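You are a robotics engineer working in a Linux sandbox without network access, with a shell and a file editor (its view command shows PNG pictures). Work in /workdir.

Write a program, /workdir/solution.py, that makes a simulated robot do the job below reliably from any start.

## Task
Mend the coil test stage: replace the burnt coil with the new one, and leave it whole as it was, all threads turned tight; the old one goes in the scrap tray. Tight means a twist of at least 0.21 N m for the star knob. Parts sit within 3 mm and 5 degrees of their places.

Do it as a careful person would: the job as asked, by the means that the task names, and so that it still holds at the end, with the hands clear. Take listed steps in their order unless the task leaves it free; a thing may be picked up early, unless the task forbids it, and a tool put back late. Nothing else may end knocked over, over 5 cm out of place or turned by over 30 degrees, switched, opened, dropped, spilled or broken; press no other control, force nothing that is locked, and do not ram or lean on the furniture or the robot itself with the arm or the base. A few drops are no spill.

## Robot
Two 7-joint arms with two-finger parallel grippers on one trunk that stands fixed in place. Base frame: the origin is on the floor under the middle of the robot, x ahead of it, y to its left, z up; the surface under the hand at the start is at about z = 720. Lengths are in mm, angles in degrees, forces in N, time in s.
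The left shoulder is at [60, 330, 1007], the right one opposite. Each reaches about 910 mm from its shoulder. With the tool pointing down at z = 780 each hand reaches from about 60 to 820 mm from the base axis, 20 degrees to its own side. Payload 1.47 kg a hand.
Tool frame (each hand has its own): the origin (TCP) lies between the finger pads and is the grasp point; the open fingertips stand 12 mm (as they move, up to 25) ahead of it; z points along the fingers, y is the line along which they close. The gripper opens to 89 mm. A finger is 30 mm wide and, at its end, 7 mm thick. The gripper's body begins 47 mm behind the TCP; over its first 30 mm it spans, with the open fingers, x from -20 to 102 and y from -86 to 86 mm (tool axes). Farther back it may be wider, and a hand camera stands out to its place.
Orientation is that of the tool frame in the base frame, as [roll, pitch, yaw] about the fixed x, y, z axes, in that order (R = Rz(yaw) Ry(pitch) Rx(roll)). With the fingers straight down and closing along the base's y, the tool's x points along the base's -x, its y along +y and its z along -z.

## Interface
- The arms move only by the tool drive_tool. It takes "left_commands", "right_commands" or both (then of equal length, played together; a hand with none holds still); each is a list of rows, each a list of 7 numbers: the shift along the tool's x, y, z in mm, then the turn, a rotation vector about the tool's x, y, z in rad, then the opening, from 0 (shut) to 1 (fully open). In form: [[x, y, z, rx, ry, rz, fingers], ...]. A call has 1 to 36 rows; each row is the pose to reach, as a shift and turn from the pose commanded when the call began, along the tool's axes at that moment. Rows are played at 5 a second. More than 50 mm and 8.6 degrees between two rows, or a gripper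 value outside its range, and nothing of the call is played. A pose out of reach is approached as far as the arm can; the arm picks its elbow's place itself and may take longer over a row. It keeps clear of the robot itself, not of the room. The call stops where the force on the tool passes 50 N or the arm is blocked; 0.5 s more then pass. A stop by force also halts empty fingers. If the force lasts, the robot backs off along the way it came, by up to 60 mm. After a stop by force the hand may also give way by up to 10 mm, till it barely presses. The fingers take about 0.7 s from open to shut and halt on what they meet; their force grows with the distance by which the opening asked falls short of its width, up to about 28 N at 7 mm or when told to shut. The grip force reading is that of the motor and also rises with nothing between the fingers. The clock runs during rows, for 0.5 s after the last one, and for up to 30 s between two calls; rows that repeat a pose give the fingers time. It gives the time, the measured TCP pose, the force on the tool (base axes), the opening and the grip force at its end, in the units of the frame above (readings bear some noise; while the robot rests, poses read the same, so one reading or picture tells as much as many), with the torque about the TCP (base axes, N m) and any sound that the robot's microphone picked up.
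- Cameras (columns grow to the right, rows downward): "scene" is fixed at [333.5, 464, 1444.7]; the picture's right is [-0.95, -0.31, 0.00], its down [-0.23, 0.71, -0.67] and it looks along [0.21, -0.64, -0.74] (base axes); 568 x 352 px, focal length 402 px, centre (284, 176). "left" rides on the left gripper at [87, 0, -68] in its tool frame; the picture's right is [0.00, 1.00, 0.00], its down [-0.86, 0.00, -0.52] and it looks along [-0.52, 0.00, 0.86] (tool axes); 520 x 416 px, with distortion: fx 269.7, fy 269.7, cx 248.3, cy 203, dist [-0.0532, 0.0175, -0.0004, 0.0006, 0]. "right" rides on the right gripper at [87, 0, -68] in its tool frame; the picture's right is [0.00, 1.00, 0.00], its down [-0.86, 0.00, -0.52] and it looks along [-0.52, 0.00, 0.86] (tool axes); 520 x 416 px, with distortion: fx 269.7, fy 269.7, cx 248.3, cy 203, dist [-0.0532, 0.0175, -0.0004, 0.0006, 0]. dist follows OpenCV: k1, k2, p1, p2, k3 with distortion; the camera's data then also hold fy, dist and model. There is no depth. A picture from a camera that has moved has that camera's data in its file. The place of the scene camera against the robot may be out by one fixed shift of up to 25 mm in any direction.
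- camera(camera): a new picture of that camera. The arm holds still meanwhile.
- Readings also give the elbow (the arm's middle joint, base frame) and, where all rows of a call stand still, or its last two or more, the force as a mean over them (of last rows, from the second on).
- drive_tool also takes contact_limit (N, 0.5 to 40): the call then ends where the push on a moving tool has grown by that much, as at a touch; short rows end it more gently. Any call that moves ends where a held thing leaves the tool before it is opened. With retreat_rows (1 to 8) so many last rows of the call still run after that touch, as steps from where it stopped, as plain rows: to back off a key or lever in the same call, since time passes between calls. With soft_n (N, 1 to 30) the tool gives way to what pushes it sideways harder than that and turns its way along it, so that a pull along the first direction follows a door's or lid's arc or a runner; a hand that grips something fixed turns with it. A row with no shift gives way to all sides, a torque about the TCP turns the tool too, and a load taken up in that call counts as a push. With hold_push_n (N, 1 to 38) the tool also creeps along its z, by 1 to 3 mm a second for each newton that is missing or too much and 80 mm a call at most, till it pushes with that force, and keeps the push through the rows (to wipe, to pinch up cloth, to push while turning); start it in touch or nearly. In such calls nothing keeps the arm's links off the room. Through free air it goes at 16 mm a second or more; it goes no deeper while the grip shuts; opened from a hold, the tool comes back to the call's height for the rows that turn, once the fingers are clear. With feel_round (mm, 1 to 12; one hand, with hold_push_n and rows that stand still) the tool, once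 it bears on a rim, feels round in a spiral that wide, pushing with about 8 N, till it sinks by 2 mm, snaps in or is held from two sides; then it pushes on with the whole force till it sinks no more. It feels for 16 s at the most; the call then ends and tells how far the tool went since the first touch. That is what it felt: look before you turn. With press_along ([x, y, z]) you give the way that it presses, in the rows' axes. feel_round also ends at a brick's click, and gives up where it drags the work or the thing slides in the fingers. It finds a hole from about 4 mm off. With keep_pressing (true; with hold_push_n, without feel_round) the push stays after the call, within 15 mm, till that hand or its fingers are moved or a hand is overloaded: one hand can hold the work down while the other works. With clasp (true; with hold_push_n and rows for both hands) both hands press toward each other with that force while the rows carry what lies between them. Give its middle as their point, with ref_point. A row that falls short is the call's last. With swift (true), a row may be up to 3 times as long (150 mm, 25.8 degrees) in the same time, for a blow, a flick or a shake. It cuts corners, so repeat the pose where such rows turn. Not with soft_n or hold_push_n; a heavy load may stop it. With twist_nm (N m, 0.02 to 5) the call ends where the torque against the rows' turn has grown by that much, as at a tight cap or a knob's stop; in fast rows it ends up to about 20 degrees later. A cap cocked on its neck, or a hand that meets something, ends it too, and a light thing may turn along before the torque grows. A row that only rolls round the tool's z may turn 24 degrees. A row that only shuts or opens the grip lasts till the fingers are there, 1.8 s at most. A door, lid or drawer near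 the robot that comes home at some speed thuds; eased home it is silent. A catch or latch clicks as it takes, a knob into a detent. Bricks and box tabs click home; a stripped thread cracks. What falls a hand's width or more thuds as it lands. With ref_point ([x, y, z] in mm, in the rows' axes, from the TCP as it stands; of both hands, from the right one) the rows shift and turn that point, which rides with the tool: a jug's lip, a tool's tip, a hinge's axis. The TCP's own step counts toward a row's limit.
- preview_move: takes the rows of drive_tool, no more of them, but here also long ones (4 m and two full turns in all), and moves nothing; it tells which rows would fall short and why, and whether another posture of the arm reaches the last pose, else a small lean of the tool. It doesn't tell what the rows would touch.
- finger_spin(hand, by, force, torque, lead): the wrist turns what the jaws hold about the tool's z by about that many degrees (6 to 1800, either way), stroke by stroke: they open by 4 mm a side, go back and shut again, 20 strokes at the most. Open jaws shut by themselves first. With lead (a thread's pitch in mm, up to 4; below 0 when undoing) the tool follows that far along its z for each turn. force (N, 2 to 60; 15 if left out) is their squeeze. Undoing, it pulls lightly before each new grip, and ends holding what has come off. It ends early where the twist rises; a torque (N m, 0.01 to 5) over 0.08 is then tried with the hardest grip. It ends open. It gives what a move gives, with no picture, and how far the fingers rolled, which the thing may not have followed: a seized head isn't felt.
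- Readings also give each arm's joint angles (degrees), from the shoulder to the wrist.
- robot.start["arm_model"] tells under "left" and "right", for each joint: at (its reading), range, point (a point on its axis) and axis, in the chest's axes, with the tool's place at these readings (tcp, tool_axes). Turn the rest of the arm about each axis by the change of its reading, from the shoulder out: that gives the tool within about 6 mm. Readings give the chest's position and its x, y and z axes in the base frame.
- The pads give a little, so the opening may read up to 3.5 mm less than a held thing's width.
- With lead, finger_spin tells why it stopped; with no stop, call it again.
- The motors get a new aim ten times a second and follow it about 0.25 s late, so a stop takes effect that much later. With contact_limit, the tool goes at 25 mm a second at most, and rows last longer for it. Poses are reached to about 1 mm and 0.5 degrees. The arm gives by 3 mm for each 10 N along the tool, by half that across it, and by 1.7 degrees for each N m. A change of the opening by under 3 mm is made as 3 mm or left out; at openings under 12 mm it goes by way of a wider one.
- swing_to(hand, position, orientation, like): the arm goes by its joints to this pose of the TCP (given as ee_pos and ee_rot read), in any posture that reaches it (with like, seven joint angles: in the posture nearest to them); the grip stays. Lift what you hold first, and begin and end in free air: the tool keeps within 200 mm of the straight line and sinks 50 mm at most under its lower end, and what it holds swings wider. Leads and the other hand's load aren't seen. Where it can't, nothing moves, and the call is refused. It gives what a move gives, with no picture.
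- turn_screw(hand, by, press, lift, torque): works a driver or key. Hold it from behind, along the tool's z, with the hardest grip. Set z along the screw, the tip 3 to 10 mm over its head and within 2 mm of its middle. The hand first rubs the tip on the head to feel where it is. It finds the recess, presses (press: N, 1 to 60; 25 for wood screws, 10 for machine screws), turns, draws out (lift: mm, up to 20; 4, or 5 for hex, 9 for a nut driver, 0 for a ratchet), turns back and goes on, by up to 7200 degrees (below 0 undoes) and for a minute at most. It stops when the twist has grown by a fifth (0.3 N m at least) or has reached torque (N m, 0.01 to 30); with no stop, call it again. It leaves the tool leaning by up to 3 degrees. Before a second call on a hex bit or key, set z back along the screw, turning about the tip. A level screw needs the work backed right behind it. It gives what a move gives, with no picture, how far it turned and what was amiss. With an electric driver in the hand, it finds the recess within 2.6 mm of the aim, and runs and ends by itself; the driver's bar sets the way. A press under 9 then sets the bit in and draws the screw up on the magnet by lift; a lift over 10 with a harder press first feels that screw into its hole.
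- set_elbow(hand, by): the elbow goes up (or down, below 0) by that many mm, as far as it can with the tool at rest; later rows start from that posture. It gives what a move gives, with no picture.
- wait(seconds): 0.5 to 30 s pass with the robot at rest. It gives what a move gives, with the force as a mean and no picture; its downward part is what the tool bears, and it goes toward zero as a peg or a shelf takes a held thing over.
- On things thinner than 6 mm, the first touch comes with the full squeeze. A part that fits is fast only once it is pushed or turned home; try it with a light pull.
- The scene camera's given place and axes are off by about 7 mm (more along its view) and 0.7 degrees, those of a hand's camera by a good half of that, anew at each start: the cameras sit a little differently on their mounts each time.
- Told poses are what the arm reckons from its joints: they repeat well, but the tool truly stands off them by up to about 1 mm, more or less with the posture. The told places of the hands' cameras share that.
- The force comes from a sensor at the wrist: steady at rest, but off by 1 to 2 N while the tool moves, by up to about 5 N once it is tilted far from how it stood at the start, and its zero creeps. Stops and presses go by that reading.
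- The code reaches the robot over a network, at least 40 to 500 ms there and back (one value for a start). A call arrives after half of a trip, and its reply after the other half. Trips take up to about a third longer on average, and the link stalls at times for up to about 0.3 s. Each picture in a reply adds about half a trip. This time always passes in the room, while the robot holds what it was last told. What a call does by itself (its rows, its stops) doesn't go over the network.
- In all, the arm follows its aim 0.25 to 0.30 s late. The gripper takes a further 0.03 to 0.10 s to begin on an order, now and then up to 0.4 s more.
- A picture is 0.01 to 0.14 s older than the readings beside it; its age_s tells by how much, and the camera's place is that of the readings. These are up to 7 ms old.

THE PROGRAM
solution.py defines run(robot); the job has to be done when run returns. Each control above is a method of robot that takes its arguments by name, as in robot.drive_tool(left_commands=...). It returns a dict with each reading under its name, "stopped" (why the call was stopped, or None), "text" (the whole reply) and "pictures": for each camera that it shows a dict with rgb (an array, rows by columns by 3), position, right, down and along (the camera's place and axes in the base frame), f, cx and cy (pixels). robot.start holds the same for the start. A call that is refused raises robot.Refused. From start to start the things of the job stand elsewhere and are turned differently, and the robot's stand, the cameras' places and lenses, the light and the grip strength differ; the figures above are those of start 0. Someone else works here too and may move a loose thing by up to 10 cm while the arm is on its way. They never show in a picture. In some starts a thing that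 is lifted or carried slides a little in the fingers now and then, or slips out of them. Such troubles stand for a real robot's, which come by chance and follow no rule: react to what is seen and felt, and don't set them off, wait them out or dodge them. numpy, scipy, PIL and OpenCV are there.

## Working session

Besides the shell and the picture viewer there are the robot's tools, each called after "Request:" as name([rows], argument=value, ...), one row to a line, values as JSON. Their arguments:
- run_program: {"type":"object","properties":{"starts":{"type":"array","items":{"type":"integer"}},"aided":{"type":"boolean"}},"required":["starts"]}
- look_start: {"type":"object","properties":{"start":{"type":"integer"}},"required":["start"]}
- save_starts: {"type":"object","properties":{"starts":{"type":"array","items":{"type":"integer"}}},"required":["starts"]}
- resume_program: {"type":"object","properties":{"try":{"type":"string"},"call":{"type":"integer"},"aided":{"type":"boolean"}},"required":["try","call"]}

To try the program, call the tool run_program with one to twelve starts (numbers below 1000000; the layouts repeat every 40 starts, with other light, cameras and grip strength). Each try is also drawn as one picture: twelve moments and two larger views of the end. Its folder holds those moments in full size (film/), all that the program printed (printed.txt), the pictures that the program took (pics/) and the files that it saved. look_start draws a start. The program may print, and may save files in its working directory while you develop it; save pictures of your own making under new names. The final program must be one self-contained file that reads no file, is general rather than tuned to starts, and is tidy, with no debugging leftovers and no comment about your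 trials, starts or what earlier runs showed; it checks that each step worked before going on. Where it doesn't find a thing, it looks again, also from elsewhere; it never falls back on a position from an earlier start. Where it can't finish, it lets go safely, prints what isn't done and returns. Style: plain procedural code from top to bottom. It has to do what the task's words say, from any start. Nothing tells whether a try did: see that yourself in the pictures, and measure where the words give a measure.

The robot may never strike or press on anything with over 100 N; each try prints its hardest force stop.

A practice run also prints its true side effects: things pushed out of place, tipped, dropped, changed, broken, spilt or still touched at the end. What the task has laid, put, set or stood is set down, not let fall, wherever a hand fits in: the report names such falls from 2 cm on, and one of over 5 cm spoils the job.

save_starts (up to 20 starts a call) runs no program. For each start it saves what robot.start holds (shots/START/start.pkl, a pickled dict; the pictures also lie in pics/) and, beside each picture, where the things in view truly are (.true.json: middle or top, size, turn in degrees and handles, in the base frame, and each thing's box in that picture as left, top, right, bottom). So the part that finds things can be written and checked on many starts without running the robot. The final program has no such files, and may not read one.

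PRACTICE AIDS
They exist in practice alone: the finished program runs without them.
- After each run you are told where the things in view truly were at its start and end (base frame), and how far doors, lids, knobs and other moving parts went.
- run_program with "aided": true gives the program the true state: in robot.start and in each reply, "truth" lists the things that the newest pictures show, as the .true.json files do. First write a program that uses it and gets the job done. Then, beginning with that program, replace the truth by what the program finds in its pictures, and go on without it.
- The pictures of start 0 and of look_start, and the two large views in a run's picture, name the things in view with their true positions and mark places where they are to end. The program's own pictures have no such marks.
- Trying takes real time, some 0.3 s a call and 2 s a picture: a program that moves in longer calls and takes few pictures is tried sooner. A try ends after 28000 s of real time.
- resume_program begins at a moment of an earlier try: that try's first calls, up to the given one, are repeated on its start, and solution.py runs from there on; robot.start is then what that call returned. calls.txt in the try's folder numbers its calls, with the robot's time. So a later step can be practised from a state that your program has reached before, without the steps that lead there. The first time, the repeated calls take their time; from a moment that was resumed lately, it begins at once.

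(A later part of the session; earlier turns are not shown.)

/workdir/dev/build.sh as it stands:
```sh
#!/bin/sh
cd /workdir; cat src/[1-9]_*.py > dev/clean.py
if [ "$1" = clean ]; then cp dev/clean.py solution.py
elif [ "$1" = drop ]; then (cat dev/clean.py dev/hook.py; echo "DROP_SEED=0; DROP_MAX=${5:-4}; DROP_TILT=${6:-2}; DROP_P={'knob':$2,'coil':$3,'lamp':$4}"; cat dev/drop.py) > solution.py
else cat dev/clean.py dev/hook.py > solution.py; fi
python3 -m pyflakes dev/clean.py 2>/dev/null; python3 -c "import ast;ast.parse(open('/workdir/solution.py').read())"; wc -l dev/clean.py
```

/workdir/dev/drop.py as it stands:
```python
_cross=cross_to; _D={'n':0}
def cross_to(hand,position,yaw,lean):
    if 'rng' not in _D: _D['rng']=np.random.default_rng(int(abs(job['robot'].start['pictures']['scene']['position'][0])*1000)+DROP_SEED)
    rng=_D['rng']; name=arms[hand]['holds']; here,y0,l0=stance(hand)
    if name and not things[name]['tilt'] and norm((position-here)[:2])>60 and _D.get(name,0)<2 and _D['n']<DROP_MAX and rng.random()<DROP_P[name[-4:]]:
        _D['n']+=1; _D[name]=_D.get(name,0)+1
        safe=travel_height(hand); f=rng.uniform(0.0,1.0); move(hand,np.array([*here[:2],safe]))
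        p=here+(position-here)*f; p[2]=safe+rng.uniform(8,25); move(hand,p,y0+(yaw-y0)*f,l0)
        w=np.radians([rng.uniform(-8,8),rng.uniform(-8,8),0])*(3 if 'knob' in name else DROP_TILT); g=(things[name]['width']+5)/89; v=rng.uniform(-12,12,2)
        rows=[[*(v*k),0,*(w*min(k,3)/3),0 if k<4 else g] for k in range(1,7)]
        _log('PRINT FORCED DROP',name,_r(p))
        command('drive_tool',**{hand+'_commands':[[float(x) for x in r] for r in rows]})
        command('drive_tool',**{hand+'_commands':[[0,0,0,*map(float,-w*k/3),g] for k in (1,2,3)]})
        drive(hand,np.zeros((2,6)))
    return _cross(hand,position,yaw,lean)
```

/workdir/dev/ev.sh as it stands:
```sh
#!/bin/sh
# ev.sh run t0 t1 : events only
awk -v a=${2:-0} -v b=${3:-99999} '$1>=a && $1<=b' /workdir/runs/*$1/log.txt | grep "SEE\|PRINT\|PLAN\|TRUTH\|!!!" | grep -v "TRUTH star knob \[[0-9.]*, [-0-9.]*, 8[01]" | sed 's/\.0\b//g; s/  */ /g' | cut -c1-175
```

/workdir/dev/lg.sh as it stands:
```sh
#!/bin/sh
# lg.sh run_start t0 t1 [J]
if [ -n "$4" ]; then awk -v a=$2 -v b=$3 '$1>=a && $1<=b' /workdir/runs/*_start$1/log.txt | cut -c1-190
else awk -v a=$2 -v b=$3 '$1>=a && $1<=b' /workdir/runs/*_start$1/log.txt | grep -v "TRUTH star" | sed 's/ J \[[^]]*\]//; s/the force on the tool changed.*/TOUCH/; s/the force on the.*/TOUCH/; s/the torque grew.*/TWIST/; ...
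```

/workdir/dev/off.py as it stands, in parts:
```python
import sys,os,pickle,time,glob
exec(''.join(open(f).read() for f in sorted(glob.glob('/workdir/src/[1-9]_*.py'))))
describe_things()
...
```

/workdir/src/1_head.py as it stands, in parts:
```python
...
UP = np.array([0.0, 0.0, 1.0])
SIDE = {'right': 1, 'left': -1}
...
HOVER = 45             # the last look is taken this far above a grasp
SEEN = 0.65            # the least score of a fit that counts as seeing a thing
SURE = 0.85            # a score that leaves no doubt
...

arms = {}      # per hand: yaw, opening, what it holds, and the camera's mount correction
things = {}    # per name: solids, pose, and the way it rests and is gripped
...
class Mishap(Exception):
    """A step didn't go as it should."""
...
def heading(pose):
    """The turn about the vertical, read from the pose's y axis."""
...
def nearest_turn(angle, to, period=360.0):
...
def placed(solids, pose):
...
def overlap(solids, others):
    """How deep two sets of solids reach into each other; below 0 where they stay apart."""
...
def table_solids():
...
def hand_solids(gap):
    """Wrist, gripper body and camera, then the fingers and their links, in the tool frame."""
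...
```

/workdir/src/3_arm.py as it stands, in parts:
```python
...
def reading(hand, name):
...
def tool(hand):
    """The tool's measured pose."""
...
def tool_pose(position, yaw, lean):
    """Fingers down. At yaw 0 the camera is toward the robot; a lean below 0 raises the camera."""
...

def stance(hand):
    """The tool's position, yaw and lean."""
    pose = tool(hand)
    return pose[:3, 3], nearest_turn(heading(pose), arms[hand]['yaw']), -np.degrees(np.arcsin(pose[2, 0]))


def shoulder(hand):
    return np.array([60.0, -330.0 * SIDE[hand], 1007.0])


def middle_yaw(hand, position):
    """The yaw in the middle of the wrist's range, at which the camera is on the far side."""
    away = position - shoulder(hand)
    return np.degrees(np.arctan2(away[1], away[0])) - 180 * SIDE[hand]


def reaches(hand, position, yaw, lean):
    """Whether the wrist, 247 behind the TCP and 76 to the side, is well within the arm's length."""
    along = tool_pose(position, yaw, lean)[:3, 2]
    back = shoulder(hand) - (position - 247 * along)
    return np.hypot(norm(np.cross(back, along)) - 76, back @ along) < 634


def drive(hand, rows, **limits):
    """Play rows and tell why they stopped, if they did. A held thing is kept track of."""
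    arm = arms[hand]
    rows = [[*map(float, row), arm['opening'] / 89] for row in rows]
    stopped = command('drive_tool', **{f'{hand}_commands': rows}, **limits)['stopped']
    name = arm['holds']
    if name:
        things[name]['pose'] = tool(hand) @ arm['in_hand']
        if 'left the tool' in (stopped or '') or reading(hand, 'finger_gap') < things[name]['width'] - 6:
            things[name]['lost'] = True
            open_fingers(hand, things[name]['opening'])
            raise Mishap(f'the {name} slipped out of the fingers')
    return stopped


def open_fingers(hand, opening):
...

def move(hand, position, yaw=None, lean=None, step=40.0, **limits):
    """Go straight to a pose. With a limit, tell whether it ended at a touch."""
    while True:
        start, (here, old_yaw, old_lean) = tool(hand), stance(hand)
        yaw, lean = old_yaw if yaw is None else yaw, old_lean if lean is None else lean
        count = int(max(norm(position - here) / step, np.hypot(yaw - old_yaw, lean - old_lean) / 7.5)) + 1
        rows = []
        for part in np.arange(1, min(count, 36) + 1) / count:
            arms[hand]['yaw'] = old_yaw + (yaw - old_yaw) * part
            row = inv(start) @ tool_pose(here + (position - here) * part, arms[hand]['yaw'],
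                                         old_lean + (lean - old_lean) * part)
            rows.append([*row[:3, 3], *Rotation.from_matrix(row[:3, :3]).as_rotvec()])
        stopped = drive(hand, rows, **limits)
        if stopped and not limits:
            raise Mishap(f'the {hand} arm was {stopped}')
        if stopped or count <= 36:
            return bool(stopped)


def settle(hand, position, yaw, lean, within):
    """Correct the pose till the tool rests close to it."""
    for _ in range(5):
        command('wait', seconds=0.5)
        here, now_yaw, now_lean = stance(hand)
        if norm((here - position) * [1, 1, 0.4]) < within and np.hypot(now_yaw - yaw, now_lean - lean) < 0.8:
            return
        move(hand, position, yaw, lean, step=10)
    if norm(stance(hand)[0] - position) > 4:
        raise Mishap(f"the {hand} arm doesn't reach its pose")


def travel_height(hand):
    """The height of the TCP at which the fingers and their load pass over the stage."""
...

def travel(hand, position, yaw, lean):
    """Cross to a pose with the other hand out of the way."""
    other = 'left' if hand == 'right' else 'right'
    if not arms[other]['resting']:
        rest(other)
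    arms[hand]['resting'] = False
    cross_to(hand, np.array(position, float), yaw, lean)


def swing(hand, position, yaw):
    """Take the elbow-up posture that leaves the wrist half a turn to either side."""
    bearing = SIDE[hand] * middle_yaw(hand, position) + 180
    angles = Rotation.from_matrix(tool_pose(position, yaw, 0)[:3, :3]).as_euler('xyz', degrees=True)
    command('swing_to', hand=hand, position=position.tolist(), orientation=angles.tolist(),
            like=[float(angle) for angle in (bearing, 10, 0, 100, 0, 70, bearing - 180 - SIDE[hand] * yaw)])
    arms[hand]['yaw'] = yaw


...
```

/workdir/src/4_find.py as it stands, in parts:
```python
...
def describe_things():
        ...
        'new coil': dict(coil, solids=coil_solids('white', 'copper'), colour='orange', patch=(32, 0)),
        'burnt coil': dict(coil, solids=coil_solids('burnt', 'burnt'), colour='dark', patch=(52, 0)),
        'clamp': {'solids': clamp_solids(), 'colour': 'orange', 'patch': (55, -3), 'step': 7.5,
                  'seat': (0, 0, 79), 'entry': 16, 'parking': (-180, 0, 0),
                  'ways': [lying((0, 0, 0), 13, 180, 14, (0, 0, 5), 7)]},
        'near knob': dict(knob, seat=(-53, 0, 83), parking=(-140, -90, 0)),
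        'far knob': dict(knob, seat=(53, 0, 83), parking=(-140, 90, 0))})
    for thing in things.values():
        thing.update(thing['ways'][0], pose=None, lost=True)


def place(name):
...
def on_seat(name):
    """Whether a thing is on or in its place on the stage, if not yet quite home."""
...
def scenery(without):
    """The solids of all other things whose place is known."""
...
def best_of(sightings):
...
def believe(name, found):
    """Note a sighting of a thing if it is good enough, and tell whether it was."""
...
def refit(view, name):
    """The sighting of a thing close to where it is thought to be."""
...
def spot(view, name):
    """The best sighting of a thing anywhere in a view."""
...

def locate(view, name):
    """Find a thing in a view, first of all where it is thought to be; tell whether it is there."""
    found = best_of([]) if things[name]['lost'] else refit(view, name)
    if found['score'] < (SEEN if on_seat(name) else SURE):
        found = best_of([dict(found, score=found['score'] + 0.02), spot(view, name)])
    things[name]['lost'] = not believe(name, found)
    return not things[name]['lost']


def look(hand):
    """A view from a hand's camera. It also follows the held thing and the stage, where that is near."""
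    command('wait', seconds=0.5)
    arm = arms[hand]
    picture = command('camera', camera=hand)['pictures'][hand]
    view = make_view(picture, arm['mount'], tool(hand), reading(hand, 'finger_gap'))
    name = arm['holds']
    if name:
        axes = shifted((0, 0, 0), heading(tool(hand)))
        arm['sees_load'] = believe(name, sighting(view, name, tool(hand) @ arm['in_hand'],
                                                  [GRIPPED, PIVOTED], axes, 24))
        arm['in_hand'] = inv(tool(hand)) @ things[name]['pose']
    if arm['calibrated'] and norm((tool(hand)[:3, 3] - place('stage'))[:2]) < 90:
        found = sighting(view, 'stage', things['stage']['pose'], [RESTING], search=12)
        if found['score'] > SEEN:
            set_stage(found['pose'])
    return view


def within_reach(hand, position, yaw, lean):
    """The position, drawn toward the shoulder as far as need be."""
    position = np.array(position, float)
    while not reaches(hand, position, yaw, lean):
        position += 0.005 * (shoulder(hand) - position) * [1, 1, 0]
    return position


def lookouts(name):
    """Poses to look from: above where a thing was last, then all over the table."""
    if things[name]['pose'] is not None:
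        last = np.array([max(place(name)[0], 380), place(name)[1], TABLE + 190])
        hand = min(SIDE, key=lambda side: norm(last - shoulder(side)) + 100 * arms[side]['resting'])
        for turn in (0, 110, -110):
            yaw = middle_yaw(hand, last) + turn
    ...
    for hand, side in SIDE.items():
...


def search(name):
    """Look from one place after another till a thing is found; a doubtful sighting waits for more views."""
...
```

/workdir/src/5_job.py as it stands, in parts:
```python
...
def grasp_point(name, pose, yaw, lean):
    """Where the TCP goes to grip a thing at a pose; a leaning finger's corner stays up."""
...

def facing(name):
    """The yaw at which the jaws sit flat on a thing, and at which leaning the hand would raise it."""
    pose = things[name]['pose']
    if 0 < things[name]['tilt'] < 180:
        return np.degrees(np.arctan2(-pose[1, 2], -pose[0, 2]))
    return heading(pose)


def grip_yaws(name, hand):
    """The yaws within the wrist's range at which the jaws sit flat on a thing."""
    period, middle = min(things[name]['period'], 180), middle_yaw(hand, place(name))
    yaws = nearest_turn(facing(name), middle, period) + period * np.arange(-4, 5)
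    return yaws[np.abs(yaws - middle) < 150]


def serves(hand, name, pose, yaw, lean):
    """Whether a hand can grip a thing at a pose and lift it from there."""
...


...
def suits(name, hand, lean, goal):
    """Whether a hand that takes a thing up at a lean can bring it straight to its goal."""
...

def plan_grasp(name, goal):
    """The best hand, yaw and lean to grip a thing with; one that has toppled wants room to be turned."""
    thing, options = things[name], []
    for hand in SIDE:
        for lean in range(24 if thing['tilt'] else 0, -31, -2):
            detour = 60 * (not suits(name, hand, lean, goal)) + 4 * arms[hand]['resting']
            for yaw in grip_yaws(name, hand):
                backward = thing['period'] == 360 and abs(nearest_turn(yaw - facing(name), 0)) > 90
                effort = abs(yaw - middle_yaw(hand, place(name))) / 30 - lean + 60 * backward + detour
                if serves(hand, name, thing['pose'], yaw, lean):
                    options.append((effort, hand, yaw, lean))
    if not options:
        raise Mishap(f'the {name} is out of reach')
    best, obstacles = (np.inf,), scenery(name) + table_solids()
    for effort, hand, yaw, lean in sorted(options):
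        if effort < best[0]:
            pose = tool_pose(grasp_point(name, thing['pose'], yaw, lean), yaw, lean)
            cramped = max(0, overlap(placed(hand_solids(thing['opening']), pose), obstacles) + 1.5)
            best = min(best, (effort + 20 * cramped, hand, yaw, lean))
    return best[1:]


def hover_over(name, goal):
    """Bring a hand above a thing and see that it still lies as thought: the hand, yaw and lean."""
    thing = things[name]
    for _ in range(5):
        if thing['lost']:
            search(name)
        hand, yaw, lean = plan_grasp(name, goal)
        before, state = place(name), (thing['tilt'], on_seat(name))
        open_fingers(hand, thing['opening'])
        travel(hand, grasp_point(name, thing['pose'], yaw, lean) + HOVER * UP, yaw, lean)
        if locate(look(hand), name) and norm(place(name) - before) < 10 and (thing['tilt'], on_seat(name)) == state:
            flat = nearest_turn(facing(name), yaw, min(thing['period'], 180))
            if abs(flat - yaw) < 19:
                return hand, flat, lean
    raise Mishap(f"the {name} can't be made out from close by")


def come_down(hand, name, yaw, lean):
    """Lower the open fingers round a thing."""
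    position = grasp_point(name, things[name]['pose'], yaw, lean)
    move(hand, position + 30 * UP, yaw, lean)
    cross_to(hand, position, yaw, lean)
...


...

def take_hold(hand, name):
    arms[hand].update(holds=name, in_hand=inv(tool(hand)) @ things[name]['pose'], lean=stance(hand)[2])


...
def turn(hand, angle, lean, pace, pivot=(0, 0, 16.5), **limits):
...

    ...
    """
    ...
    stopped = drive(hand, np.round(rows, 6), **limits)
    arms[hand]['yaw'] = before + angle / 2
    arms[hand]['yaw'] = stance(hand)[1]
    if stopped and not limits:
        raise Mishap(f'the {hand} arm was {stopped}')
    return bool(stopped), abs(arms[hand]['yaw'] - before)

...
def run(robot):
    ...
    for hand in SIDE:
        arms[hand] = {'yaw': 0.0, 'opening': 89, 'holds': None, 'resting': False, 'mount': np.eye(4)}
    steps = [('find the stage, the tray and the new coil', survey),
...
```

View /workdir/dev/a.png

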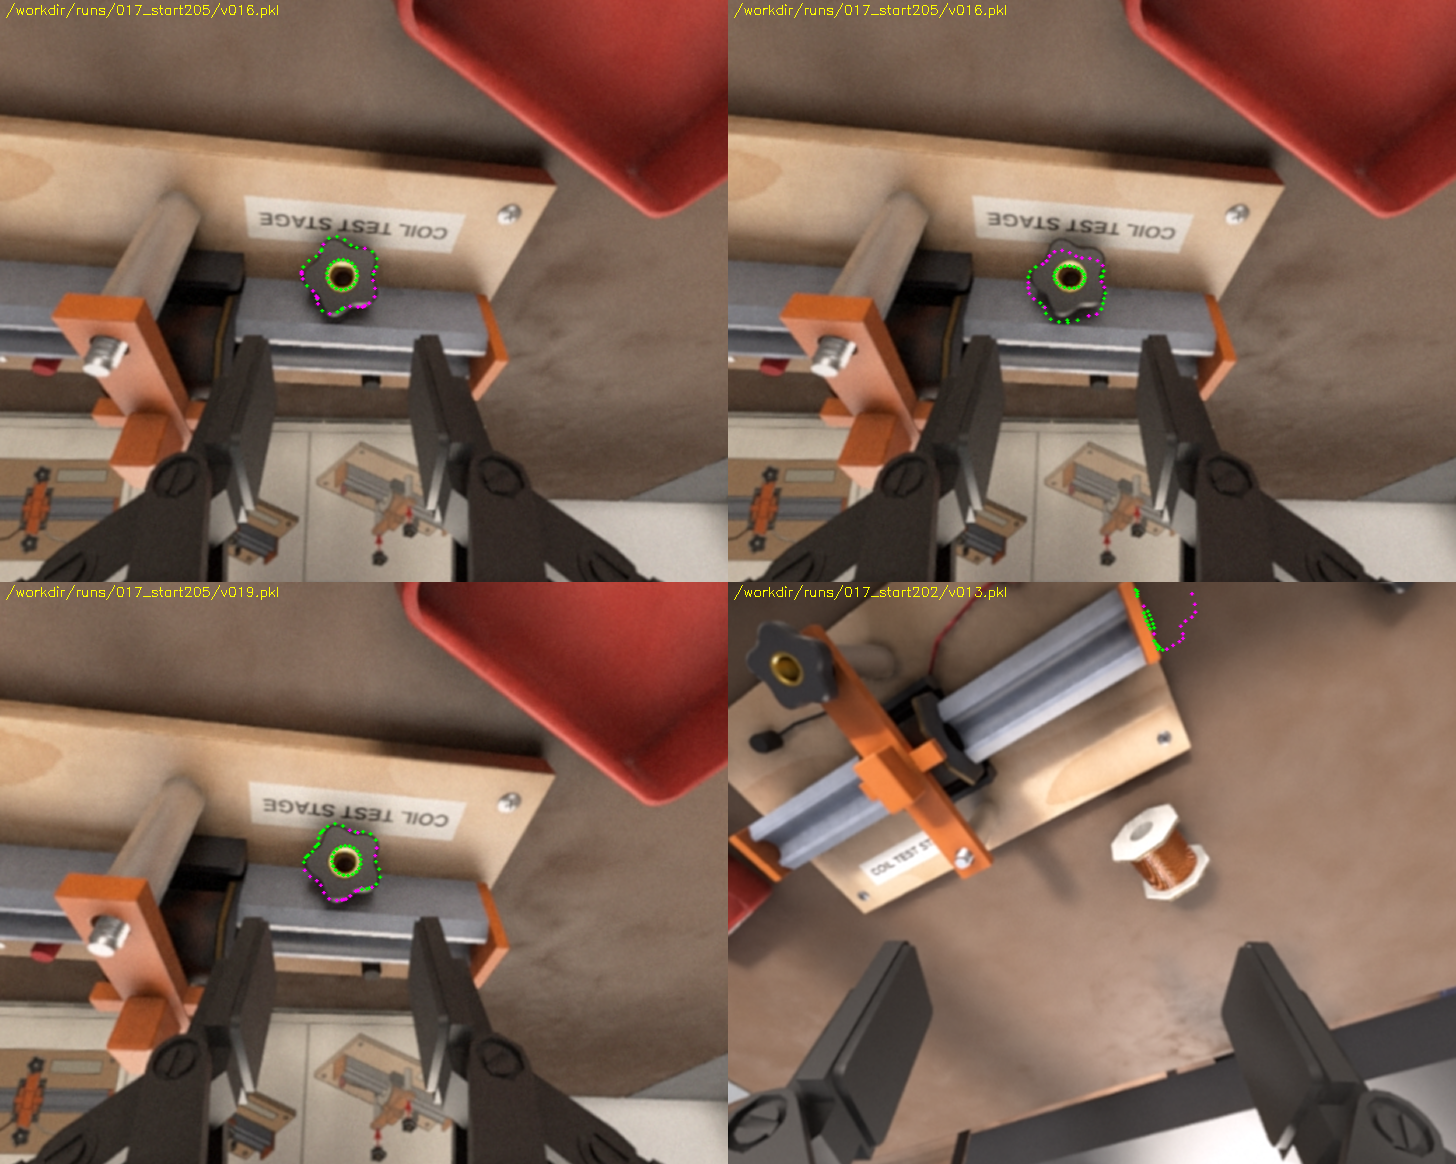

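```bash
cd /workdir && cat > dev/ed.py <<'E'
def sub(path,old,new,count=1):
    path='/workdir/src/'+path; s=open(path).read(); assert s.count(old)>=1,(path,old); open(path,'w').write(s.replace(old,new,count))
def between(path,a,b,new):
    path='/workdir/src/'+path; s=open(path).read(); i=s.index(a); j=s.index(b,i) if b else len(s); open(path,'w').write(s[:i]+new+s[j:])
H,V,A,F,J='1_head.py','2_vision.py','3_arm.py','4_find.py','5_job.py'
E
python3 - <<'E'
exec(open('/workdir/dev/ed.py').read())
sub(H,"# per hand: yaw, opening,","# per hand: opening,")
between(A,'def stance','def reaches','''def shoulder(hand):
    return np.array([60.0, -330.0 * SIDE[hand], 1007.0])


def middle_yaw(hand, position):
    """The yaw in the middle of the wrist's range, at which the camera is on the far side."""
    away = position - shoulder(hand)
    return np.degrees(np.arctan2(away[1], away[0])) - 180 * SIDE[hand]


def stance(hand):
    """The tool's position, yaw and lean; the last joint tells which way round the wrist is wound."""
    pose = tool(hand)
    wound = middle_yaw(hand, pose[:3, 3]) - SIDE[hand] * reading(hand, 'joint angles')[6]
    return pose[:3, 3], nearest_turn(heading(pose), wound), -np.degrees(np.arcsin(pose[2, 0]))


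''')
sub(A,'''def drive(''','''def within_reach(hand, position, yaw, lean):
    """The position, drawn toward the shoulder as far as need be."""
    position = np.array(position, float)
    while not reaches(hand, position, yaw, lean):
        position += 0.005 * (shoulder(hand) - position) * [1, 1, 0]
    return position


def drive(''')
between(F,'def within_reach','def lookouts','')
sub(A,"reading(hand, 'finger_gap') < things[name]['width'] - 6:","reading(hand, 'finger_gap') < 8:")
between(A,'def move','def settle','''def move(hand, position, yaw=None, lean=None, step=40.0, **limits):
    """Go straight to a pose. With a limit, tell whether it ended at a touch."""
    for _ in range(4):
        start, (here, old_yaw, old_lean) = tool(hand), stance(hand)
        yaw, lean = old_yaw if yaw is None else yaw, old_lean if lean is None else lean
        count = int(max(norm(position - here) / step, np.hypot(yaw - old_yaw, lean - old_lean) / 7.5)) + 1
        rows = []
        for part in np.arange(1, min(count, 36) + 1) / count:
            row = inv(start) @ tool_pose(here + (position - here) * part, old_yaw + (yaw - old_yaw) * part,
                                         old_lean + (lean - old_lean) * part)
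            rows.append([*row[:3, 3], *Rotation.from_matrix(row[:3, :3]).as_rotvec()])
        stopped = drive(hand, rows, **limits)
        if stopped and not limits:
            raise Mishap(f'the {hand} arm was {stopped}')
        here, now_yaw, now_lean = stance(hand)
        if stopped or count <= 36 and norm([*(position - here), yaw - now_yaw, lean - now_lean]) < 10:
            return bool(stopped)
    raise Mishap(f"the {hand} arm doesn't reach its pose")


''')
between(A,'def cross_to','def travel(','''def fly(hand, position, yaw, lean):
    """Move at a safe height. A turn that would overstretch the arm is made nearer to the shoulder."""
    here, old_yaw, old_lean = stance(hand)
    if not all(reaches(hand, here + (position - here) * part, old_yaw + (yaw - old_yaw) * part,
                       old_lean + (lean - old_lean) * part) for part in (0.2, 0.35, 0.5, 0.65, 0.8)):
        away = (position - shoulder(hand)) * [1, 1, 0]
        nearer = position - away * max(0, 1 - 520 / norm(away))
        move(hand, nearer)
        move(hand, nearer, yaw, lean)
    move(hand, position, yaw, lean)


def cross_to(hand, position, yaw, lean):
    """Go up, across and carefully down to a pose."""
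    here, old_yaw, old_lean = stance(hand)
    safe = travel_height(hand)
    if norm((position - here)[:2]) > 15 or np.hypot(yaw - old_yaw, lean - old_lean) > 20:
        if here[2] < safe - 2:
            move(hand, np.array([*here[:2], safe]))
        fly(hand, np.array([*position[:2], max(position[2], safe)]), yaw, lean)
        if position[2] >= safe - 2:
            return
    if position[2] >= min(safe - 2, stance(hand)[0][2] + 5):
        move(hand, position, yaw, lean)
    elif move(hand, position, yaw, lean, step=5, contact_limit=8):
        move(hand, stance(hand)[0] + 20 * UP)
        raise Mishap(f'the {hand} hand met something on its way down')


''')
sub(A,"    arms[hand]['yaw'] = yaw\n","")
sub(J,"""    arms[hand]['yaw'] = before + angle / 2
    arms[hand]['yaw'] = stance(hand)[1]
""","")
sub(J,"abs(arms[hand]['yaw'] - before)","abs(stance(hand)[1] - before)")
sub(J,"{'yaw': 0.0, 'opening'","{'opening'")
between(F,'def locate','def look(','''def locate(view, name):
    """Find a thing in a view, first of all where it is thought to be; tell whether it is there."""
    found = best_of([]) if things[name]['lost'] else refit(view, name)
    if found['score'] < (SEEN if on_seat(name) else SURE):
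        other = spot(view, name)
        if other['score'] > max(found['score'] + 0.02, (SEEN + SURE) / 2):
            found = other
    things[name]['lost'] = not believe(name, found)
    return not things[name]['lost']


''')
between(J,'def facing','def serves','''def facing(name):
    """The yaw at which the jaws sit flat on a thing, and at which leaning the hand would raise it."""
    pose = things[name]['pose']
    if 0 < things[name]['tilt'] < 180:
        return np.degrees(np.arctan2(-pose[1, 2], -pose[0, 2]))
    return heading(pose)


def grip_step(name):
    """The turn between grips on a thing. A knob on its side can be drawn out of a corner with any."""
    return 18 if 'knob' in name and things[name]['tilt'] else things[name]['period']


''')
between(J,'def plan_grasp','def take_hold','''def plan_grasp(name, goal):
    """The best hand, yaw and lean to grip a thing with; one that has toppled wants room to be turned."""
    thing, step, options = things[name], grip_step(name), []
    for hand in SIDE:
        middle = middle_yaw(hand, place(name))
        yaws = nearest_turn(facing(name), middle, step) + step * np.arange(-9, 10)
        for lean in range(24 if thing['tilt'] else 0, -31, -2):
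            detour = 60 * (not suits(name, hand, lean, goal)) + 4 * arms[hand]['resting']
            for yaw in yaws[np.abs(yaws - middle) < 150]:
                askew = abs(nearest_turn(yaw - facing(name), 0)) if thing['period'] == 360 else 0
                failed = sum(abs(nearest_turn(yaw - other, 0)) < 15 for other in thing['failed'])
                if serves(hand, name, thing['pose'], yaw, lean):
                    options.append((abs(yaw - middle) / 30 - lean + detour + min(askew, 50) + 40 * failed,
                                    hand, yaw, lean))
    if not options:
        raise Mishap(f'the {name} is out of reach')
    best, obstacles = (np.inf,), scenery(name) + table_solids()
    for effort, hand, yaw, lean in sorted(options):
        if effort < best[0]:
            pose = tool_pose(grasp_point(name, thing['pose'], yaw, lean), yaw, lean)
            cramped = max(0, overlap(placed(hand_solids(thing['opening']), pose), obstacles) + 1.5)
            best = min(best, (effort + 20 * cramped, hand, yaw, lean))
    return best[1:]


def hover_over(name, goal):
    """Bring a hand above a thing and see that it still lies as thought: the hand, yaw and lean."""
    thing = things[name]
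    for _ in range(5):
        if thing['lost']:
            search(name)
        hand, yaw, lean = plan_grasp(name, goal)
        before, state = place(name), (thing['tilt'], on_seat(name))
        above = grasp_point(name, thing['pose'], yaw, min(lean, 0)) + HOVER * UP
        open_fingers(hand, thing['opening'])
        travel(hand, within_reach(hand, above, yaw, min(lean, 0)), yaw, min(lean, 0))
        if locate(look(hand), name) and norm(place(name) - before) < 10 and (thing['tilt'], on_seat(name)) == state:
            flat = nearest_turn(facing(name), yaw, grip_step(name))
            if abs(flat - yaw) < 25:
                return hand, flat, lean
    raise Mishap(f"the {name} can't be made out from close by")


def come_down(hand, name, yaw, lean):
    """Lower the open fingers round a thing."""
    position = grasp_point(name, things[name]['pose'], yaw, lean)
    cross_to(hand, position + 30 * UP, yaw, lean)
    cross_to(hand, position, yaw, lean)
    settle(hand, position, yaw, lean, 0.8)


def close_on(hand, name):
    """Shut the fingers and check that a thing of the right width is between them."""
    thing = things[name]
    arms[hand]['opening'] = 0
    drive(hand, np.zeros((2, 6)))
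    gap = reading(hand, 'finger_gap')
    if not (gap > 12 if thing['tilt'] else -4 < gap - thing['width'] < 3):
        open_fingers(hand, thing['opening'])
        move(hand, stance(hand)[0] + HOVER * UP, step=15)
        raise Mishap(f'the fingers missed the {name}')


''')
sub(J,'''        come_down(hand, name, yaw, lean)
        close_on(hand, name)
        take_hold(hand, name)
''','''        things[name]['failed'].append(yaw)
        come_down(hand, name, yaw, lean)
        things[name]['failed'].clear()
        close_on(hand, name)
        take_hold(hand, name)
''')
sub(F,"pose=None, lost=True)","pose=None, lost=True, failed=[])")
E
sed -i 's/w=np.radians(\[rng.uniform(-8,8),rng.uniform(-8,8),0\])/w=np.radians([rng.uniform(-5.9,5.9),rng.uniform(-5.9,5.9),0])/' dev/drop.py
sh dev/build.sh drop 0.7 0.3 0.5 6 3; grep -n "'yaw'\]" src/*.py
```

```text
1341 dev/clean.py
```

Request:
run_program(starts=[200,205,211,214], aided=true)

```text
start 200: the program ran to its end; ended at 1676 s after 839 calls; force stops 0; side effects: none; picture: runs/018_start200/film.png
truly, at the start (base frame, mm): new coil middle [478.0, -278.0, 745.0], turned -180.0 degrees; coil clamp middle [615.0, -100.0, 799.0], turned -90.0 degrees; star knob middle [562.0, -100.0, 803.0], turned -90.0 degrees; star knob middle [668.0, -100.0, 803.0], turned -90.0 degrees; burnt coil middle [615.0, -100.0, 761.0], turned -90.0 degrees; scrap top [473.0, 105.0, 724.0], turned -60.0 degrees; scrap tray middle [473.0, 105.0, 735.0], turned -60.0 degrees
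truly, at the end (base frame, mm): new coil middle [616.0, -100.0, 761.0], turned -89.0 degrees; coil clamp middle [616.0, -100.0, 799.0], turned -90.0 degrees; star knob middle [668.0, -100.0, 803.0], turned 127.0 degrees; star knob middle [562.0, -100.0, 803.0], turned -16.0 degrees; burnt coil middle [473.0, 112.0, 749.0], turned -90.0 degrees; scrap top [473.0, 109.0, 724.0], turned -60.0 degrees; scrap tray middle [473.0, 109.0, 735.0], turned -60.0 degrees; red magnet middle [465.0, 450.0, 730.0], turned -90.0 degrees; terminal block middle [545.0, -515.0, 741.0], turned -90.0 degrees; blue relay middle [615.0, -515.0, 744.0], turned -90.0 degrees; leaflet middle [853.0, -115.0, 853.0], turned -97.0 degrees; left parts holder middle [580.0, -545.0, 728.0], turned -90.0 degrees; blue relay middle [545.0, -575.0, 744.0], turned 0.0 degrees
t=212 Trouble: the near knob slipped out of the fingers.
t=501 Trouble: the clamp slipped out of the fingers.
t=613 Trouble: the new coil slipped out of the fingers.
t=641 Trouble: the new coil slipped out of the fingers.
t=671 Trouble: the new coil slipped out of the fingers.
t=733 Trouble: the new coil slipped out of the fingers.
t=938 Trouble: the right hand met something on its way down.
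t=951 Trouble: the right hand met something on its way down.
t=970 Trouble: the right hand met something on its way down.
t=989 Trouble: the right hand met something on its way down.
t=1010 Trouble: the right hand met something on its way down.
t=1157 Trouble: the far knob slipped out of the fingers.
t=1365 The far knob is tight at 0.35 N m.
t=1402 Trouble: the near knob slipped out of the fingers.
t=1433 Trouble: the right hand met something on its way down.
t=1453 Trouble: the right hand met something on its way down.
t=1661 The near knob is tight at 0.33 N m.
t=1675 The stage is mended.

start 205: the program ran to its end; ended at 1062 s after 573 calls; force stops 0; side effects: none; picture: runs/018_start205/film.png
truly, at the start (base frame, mm): new coil middle [532.0, -28.0, 745.0], turned -103.0 degrees; coil clamp middle [665.0, 100.0, 799.0], turned -90.0 degrees; star knob middle [612.0, 100.0, 803.0], turned -90.0 degrees; star knob middle [718.0, 100.0, 803.0], turned -90.0 degrees; burnt coil middle [665.0, 100.0, 761.0], turned -90.0 degrees; scrap top [512.0, 242.0, 724.0], turned -115.0 degrees; scrap tray middle [512.0, 242.0, 735.0], turned -115.0 degrees; terminal block middle [595.0, -315.0, 741.0], turned -90.0 degrees; red magnet middle [515.0, 650.0, 730.0], turned -90.0 degrees; blue relay middle [665.0, -315.0, 744.0], turned -90.0 degrees; blue relay middle [595.0, -375.0, 744.0], turned 0.0 degrees; left parts holder middle [630.0, -345.0, 728.0], turned -90.0 degrees; thumb nut middle [645.0, 655.0, 727.0], turned -90.0 degrees; yellow fuse middle [665.0, -375.0, 741.0], turned 0.0 degrees; blue magnet middle [530.0, 705.0, 730.0], turned -90.0 degrees
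truly, at the end (base frame, mm): new coil middle [665.0, 100.0, 761.0], turned 90.0 degrees; coil clamp middle [665.0, 100.0, 799.0], turned -90.0 degrees; star knob middle [612.0, 100.0, 803.0], turned 80.0 degrees; star knob middle [718.0, 100.0, 803.0], turned -129.0 degrees; burnt coil middle [419.0, 285.0, 749.0], turned 90.0 degrees; scrap top [420.0, 283.0, 724.0], turned -157.0 degrees; scrap tray middle [420.0, 283.0, 735.0], turned -157.0 degrees; terminal block middle [595.0, -315.0, 741.0], turned -90.0 degrees; blue relay middle [595.0, -375.0, 744.0], turned 0.0 degrees; blue relay middle [665.0, -315.0, 744.0], turned -90.0 degrees; left parts holder middle [630.0, -345.0, 728.0], turned -90.0 degrees; yellow fuse middle [665.0, -375.0, 741.0], turned 0.0 degrees
t=351 Trouble: the far knob slipped out of the fingers.
t=474 Trouble: the burnt coil slipped out of the fingers.
t=542 Trouble: the new coil slipped out of the fingers.
t=591 Trouble: the new coil slipped out of the fingers.
t=883 The far knob is tight at 0.34 N m.
t=1049 The near knob is tight at 0.40 N m.
t=1062 The stage is mended.

start 211: the program ran to its end; ended at 2316 s after 1239 calls; force stops 0; side effects: none; picture: runs/018_start211/film.png
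truly, at the start (base frame, mm): new coil middle [448.0, -55.0, 745.0], turned -171.0 degrees; coil clamp middle [665.0, -50.0, 799.0], turned -90.0 degrees; star knob middle [612.0, -50.0, 803.0], turned -90.0 degrees; star knob middle [718.0, -50.0, 803.0], turned -90.0 degrees; burnt coil middle [665.0, -50.0, 761.0], turned -90.0 degrees; scrap top [655.0, 232.0, 724.0], turned -119.0 degrees; scrap tray middle [655.0, 232.0, 735.0], turned -119.0 degrees; terminal block middle [595.0, -465.0, 741.0], turned -90.0 degrees
truly, at the end (base frame, mm): new coil middle [666.0, -52.0, 769.0], turned 100.0 degrees; coil clamp middle [484.0, -215.0, 733.0], turned -96.0 degrees; star knob middle [478.0, -131.0, 729.0], turned 54.0 degrees; star knob middle [525.0, 40.0, 729.0], turned 97.0 degrees; burnt coil middle [655.0, 231.0, 749.0], turned -90.0 degrees; scrap top [655.0, 232.0, 724.0], turned -119.0 degrees; scrap tray middle [655.0, 232.0, 735.0], turned -119.0 degrees; terminal block middle [595.0, -465.0, 741.0], turned -90.0 degrees; blue relay middle [665.0, -465.0, 744.0], turned -90.0 degrees; blue relay middle [595.0, -525.0, 744.0], turned 0.0 degrees; left parts holder middle [630.0, -495.0, 728.0], turned -90.0 degrees; yellow fuse middle [665.0, -525.0, 741.0], turned 0.0 degrees
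t=179 Trouble: the near knob slipped out of the fingers.
t=211 Trouble: the near knob slipped out of the fingers.
t=257 Trouble: the near knob slipped out of the fingers.
t=652 Trouble: the new coil slipped out of the fingers.
t=680 Trouble: the new coil slipped out of the fingers.
t=710 Trouble: the new coil slipped out of the fingers.
t=993 Trouble: the new coil can't be made out from close by.
t=1301 Trouble: the new coil can't be made out from close by.
t=1643 Trouble: the new coil can't be made out from close by.
t=2001 Trouble: the new coil can't be made out from close by.
t=2301 Trouble: the new coil can't be made out from close by.
t=2316 Not done: seat the new coil; put the clamp back; screw the far knob tight; screw the near knob tight.

start 214: the program ran to its end; ended at 763 s after 384 calls; force stops 0; side effects: none; picture: runs/018_start214/film.png
truly, at the start (base frame, mm): new coil middle [613.0, -243.0, 745.0], turned 111.0 degrees; coil clamp middle [665.0, 50.0, 799.0], turned -90.0 degrees; star knob middle [612.0, 50.0, 803.0], turned -90.0 degrees; star knob middle [718.0, 50.0, 803.0], turned -90.0 degrees; burnt coil middle [665.0, 50.0, 761.0], turned -90.0 degrees; scrap top [502.0, 233.0, 724.0], turned -80.0 degrees; scrap tray middle [502.0, 233.0, 735.0], turned -80.0 degrees; terminal block middle [595.0, -365.0, 741.0], turned -90.0 degrees; blue relay middle [665.0, -365.0, 744.0], turned -90.0 degrees; blue relay middle [595.0, -425.0, 744.0], turned 0.0 degrees; left parts holder middle [630.0, -395.0, 728.0], turned -90.0 degrees; yellow fuse middle [665.0, -425.0, 741.0], turned 0.0 degrees
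truly, at the end (base frame, mm): new coil middle [613.0, -243.0, 745.0], turned 111.0 degrees; coil clamp middle [486.0, 50.0, 733.0], turned -90.0 degrees; star knob middle [525.0, -38.0, 729.0], turned -161.0 degrees; star knob middle [536.0, 120.0, 729.0], turned 134.0 degrees; burnt coil middle [652.0, 55.0, 769.0], turned 160.0 degrees; scrap top [502.0, 233.0, 724.0], turned -80.0 degrees; scrap tray middle [502.0, 233.0, 735.0], turned -80.0 degrees; terminal block middle [595.0, -365.0, 741.0], turned -90.0 degrees; blue relay middle [595.0, -425.0, 744.0], turned 0.0 degrees; blue relay middle [665.0, -365.0, 744.0], turned -90.0 degrees; left parts holder middle [630.0, -395.0, 728.0], turned -90.0 degrees; yellow fuse middle [665.0, -425.0, 741.0], turned 0.0 degrees
t=563 Trouble: the burnt coil slipped out of the fingers.
t=662 Trouble: the fingers missed the burnt coil.
t=679 Trouble: the fingers missed the burnt coil.
t=693 Trouble: the fingers missed the burnt coil.
t=706 Trouble: the fingers missed the burnt coil.
t=720 Trouble: the fingers missed the burnt coil.
t=734 Trouble: the fingers missed the burnt coil.
t=747 Trouble: the fingers missed the burnt coil.
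t=763 Not done: put the burnt coil in the tray; seat the new coil; put the clamp back; screw the far knob tight; screw the near knob tight.
```

```bash
cd /workdir && dev/ev.sh 018_start211 700 830 | grep -v "TRUTH star"; echo; dev/ev.sh 018_start214 553 680| grep -v "TRUTH star"; dev/lg.sh 214 655 663
```

```text
 700.6 TRUTH new coil [556, -174, 851] 120 135 held ['new coil']
 703 TRUTH new coil [664, -51, 870] 91 135 held ['new coil']
 703 PRINT FORCED DROP new coil [664.2, -51, 896.7]
 705.6 !!! heard thud
 705.6 TRUTH new coil [666, -52, 769] 100 42 held ['new coil']
 709.9 PRINT Trouble: the new coil slipped out of the fingers.
 713.8 SEE v034 spot new coil 0.64 ([661.7, -42, 753], -5.5, 'tilt', 0) TRUE [([666, -52, 769], 100, 42)] 1.2s
 720 SEE v035 spot new coil 0.64 ([644.4, -36.5, 783.3], 15, 'tilt', 7.7) TRUE [([666, -52, 769], 100, 42)] 1.6s
 729.6 SEE v036 spot new coil 0.46 ([662.8, -46.7, 787.8], 17, 'tilt', 12.5) TRUE [([666, -52, 769], 100, 42)] 0.8s
 734.9 SEE v037 spot new coil 0.67 ([672.8, -47, 782], 77.1, 'tilt', 90) TRUE [([666, -52, 769], 100, 42)] 1.3s
 739.5 SEE v038 spot new coil 0.00 ([664.8, -50.4, 761], 0.1, 'tilt', 0) TRUE [([666, -52, 769], 100, 42)] 0.0s
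 745.6 SEE v039 spot new coil 0.00 ([664.8, -50.4, 761], 0.1, 'tilt', 0) TRUE [([666, -52, 769], 100, 42)] 0.0s
 748.6 SEE v040 spot new coil 0.57 ([648.8, -41.8, 765], 65.2, 'tilt', 0) TRUE [([666, -52, 769], 100, 42)] 1.1s
 752.6 SEE v041 spot new coil 0.59 ([654.7, -54.4, 766.4], 118.2, 'tilt', 3.8) TRUE [([666, -52, 769], 100, 42)] 1.1s
 764.9 SEE v042 spot new coil 0.74 ([655.5, -40.1, 774.3], 89.9, 'tilt', 2.7) TRUE [([666, -52, 769], 100, 42)] 1.1s
 764.9 PLAN new coil left 89.9 -30 way 0 0.2s
 773.4 SEE v043 refit new coil 0.39 ([658.5, -48.5, 774.3], 87.7, 'tilt', 2.7) TRUE [([666, -52, 769], 100, 42)] 0.0s
 773.4 SEE v043 spot new coil 0.44 ([664.8, -36.9, 782], -56.6, 'tilt', 90) TRUE [([666, -52, 769], 100, 42)] 1.1s
 780.8 SEE v044 spot new coil 0.43 ([667.3, -41, 777], 102, 'tilt', 0) TRUE [([666, -52, 769], 100, 42)] 1.3s
 787 SEE v045 spot new coil 0.72 ([676.5, -48.6, 767], 96.5, 'tilt', 9.8) TRUE [([666, -52, 769], 100, 42)] 1.8s
 796.8 SEE v046 spot new coil 0.48 ([655.4, -57.2, 780.9], 161.7, 'tilt', 9.6) TRUE [([666, -52, 769], 100, 42)] 0.9s
 806.5 SEE v047 spot new coil 0.66 ([671.9, -46.6, 782.3], -41.6, 'tilt', 89.2) TRUE [([666, -52, 769], 100, 42)] 1.3s
 811.1 SEE v048 spot new coil 0.00 ([665.5, -50, 761], 0.1, 'tilt', 0) TRUE [([666, -52, 769], 100, 42)] 0.0s
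 817.5 SEE v049 spot new coil 0.00 ([665.5, -50, 761], 0.1, 'tilt', 0) TRUE [([666, -52, 769], 100, 42)] 0.0s
 820.5 SEE v050 spot new coil 0.57 ([619.1, -84, 813], -7.6, 'tilt', 0) TRUE [([666, -52, 769], 100, 42)] 1.2s
 820.5 PLAN new coil right -83.5 0 way 0 0.2s
 828.8 SEE v051 refit new coil 0.63 ([669.5, -49.4, 767], 106.2, 'tilt', 9.8) TRUE [([666, -52, 769], 100, 42)] 0.0s
 828.8 SEE v051 spot new coil 0.62 ([665.9, -49.5, 767.7], 102.2, 'tilt', 4.6) TRUE [([666, -52, 769], 100, 42)] 1.3s

 553.9 PRINT FORCED DROP burnt coil [654.2, 62.2, 893.7]
 556 TRUTH burnt coil [651, 55, 768] 161 64 held ['burnt coil']
 562.6 PRINT Trouble: the burnt coil slipped out of the fingers.
 567.2 SEE v019 spot burnt coil 0.77 ([652.4, 53.6, 771], 72.7, 'tilt', 16.1) TRUE [([651, 55, 768], 161, 64)] 0.8s
 573.8 SEE v020 spot burnt coil 0.47 ([664.9, -407.1, 742], -173.6, 'tilt', 90) TRUE [([651, 55, 768], 161, 64)] 0.7s
 583.4 SEE v021 spot burnt coil 0.59 ([658.3, 56.1, 765.4], 77, 'tilt', 2.2) TRUE [([651, 55, 768], 161, 64)] 1.1s
 595 SEE v022 spot burnt coil 0.23 ([664.8, 49.8, 761], -0, 'tilt', 0) TRUE [([651, 55, 768], 161, 64)] 0.0s
 600 SEE v023 spot burnt coil 0.00 ([664.9, 49.9, 761], -0.1, 'tilt', 0) TRUE [([651, 55, 768], 161, 64)] 0.0s
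 600 PLAN burnt coil left 72.7 -22 way 0 0.2s
 611.6 SEE v024 refit burnt coil 0.64 ([652.7, 56.1, 762], 73.6, 'tilt', 15.6) TRUE [([651, 55, 768], 161, 64)] 0.0s
 611.6 SEE v024 spot burnt coil 0.41 ([664.4, 70, 782], -65.1, 'tilt', 90) TRUE [([651, 55, 768], 161, 64)] 1.1s
 621.4 SEE v025 spot burnt coil 0.63 ([650.6, 54.7, 766], 75.7, 'tilt', 10.1) TRUE [([651, 55, 768], 161, 64)] 0.8s
 628.8 SEE v026 spot burnt coil 0.50 ([662, -409.4, 742], -106.9, 'tilt', 90) TRUE [([651, 55, 768], 161, 64)] 0.9s
 638.6 SEE v027 spot burnt coil 0.91 ([651.5, 54.6, 767.2], 70.6, 'tilt', 22.1) TRUE [([651, 55, 768], 161, 64)] 1.4s
 638.6 PLAN burnt coil left 70.6 -30 way 0 0.2s
 649.6 SEE v028 refit burnt coil 0.78 ([651.1, 53.7, 767.2], 65.8, 'tilt', 22.1) TRUE [([651, 55, 768], 161, 64)] 0.0s
 649.6 SEE v028 spot burnt coil 0.54 ([663.9, 48.2, 761], 0.2, 'tilt', 0) TRUE [([651, 55, 768], 161, 64)] 1.0s
 658.4 TRUTH burnt coil [651, 55, 769] 158 69 held []
 662 PRINT Trouble: the fingers missed the burnt coil.
 662 PLAN burnt coil left 65.8 0 way 0 0.2s
 668.2 SEE v029 refit burnt coil 0.89 ([651.3, 55.2, 767.2], 69.8, 'tilt', 22.1) TRUE [([651, 55, 769], 161, 66)] 0.0s
 679.2 PRINT Trouble: the fingers missed the burnt coil.
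 679.2 PLAN burnt coil left 69.8 0 way 0 0.2s
 655.3 cross_to/cross_to/move l [658.5, 63.8, 796.7] y65.8 l-29.9 g60.0 F [0.1, -0.3, -0.1] Tz -0.03 
 658.4     TRUTH burnt coil [651.0, 55.0, 769.0] 158.0 69 held []
 658.4 fetch/take_up/close_on l [658.3, 64.9, 798.2] y66.1 l-30.1 g49.3 F [-1.8, 1.3, 3.1] Tz 0.08 
 660.3 take_up/close_on/open_fingers l [658.0, 64.9, 798.6] y66.2 l-30.1 g60.0 F [0.0, -0.3, -0.3] Tz -0.01 
 662.0 take_up/close_on/move l [657.8, 64.2, 840.6] y65.7 l-29.9 g60.0 F [-0.2, -0.2, -0.7] Tz 0.0 
 662.0 PRINT Trouble: the fingers missed the burnt coil.
 662.0   PLAN burnt coil left 65.8 0 way 0.0 0.2s
```

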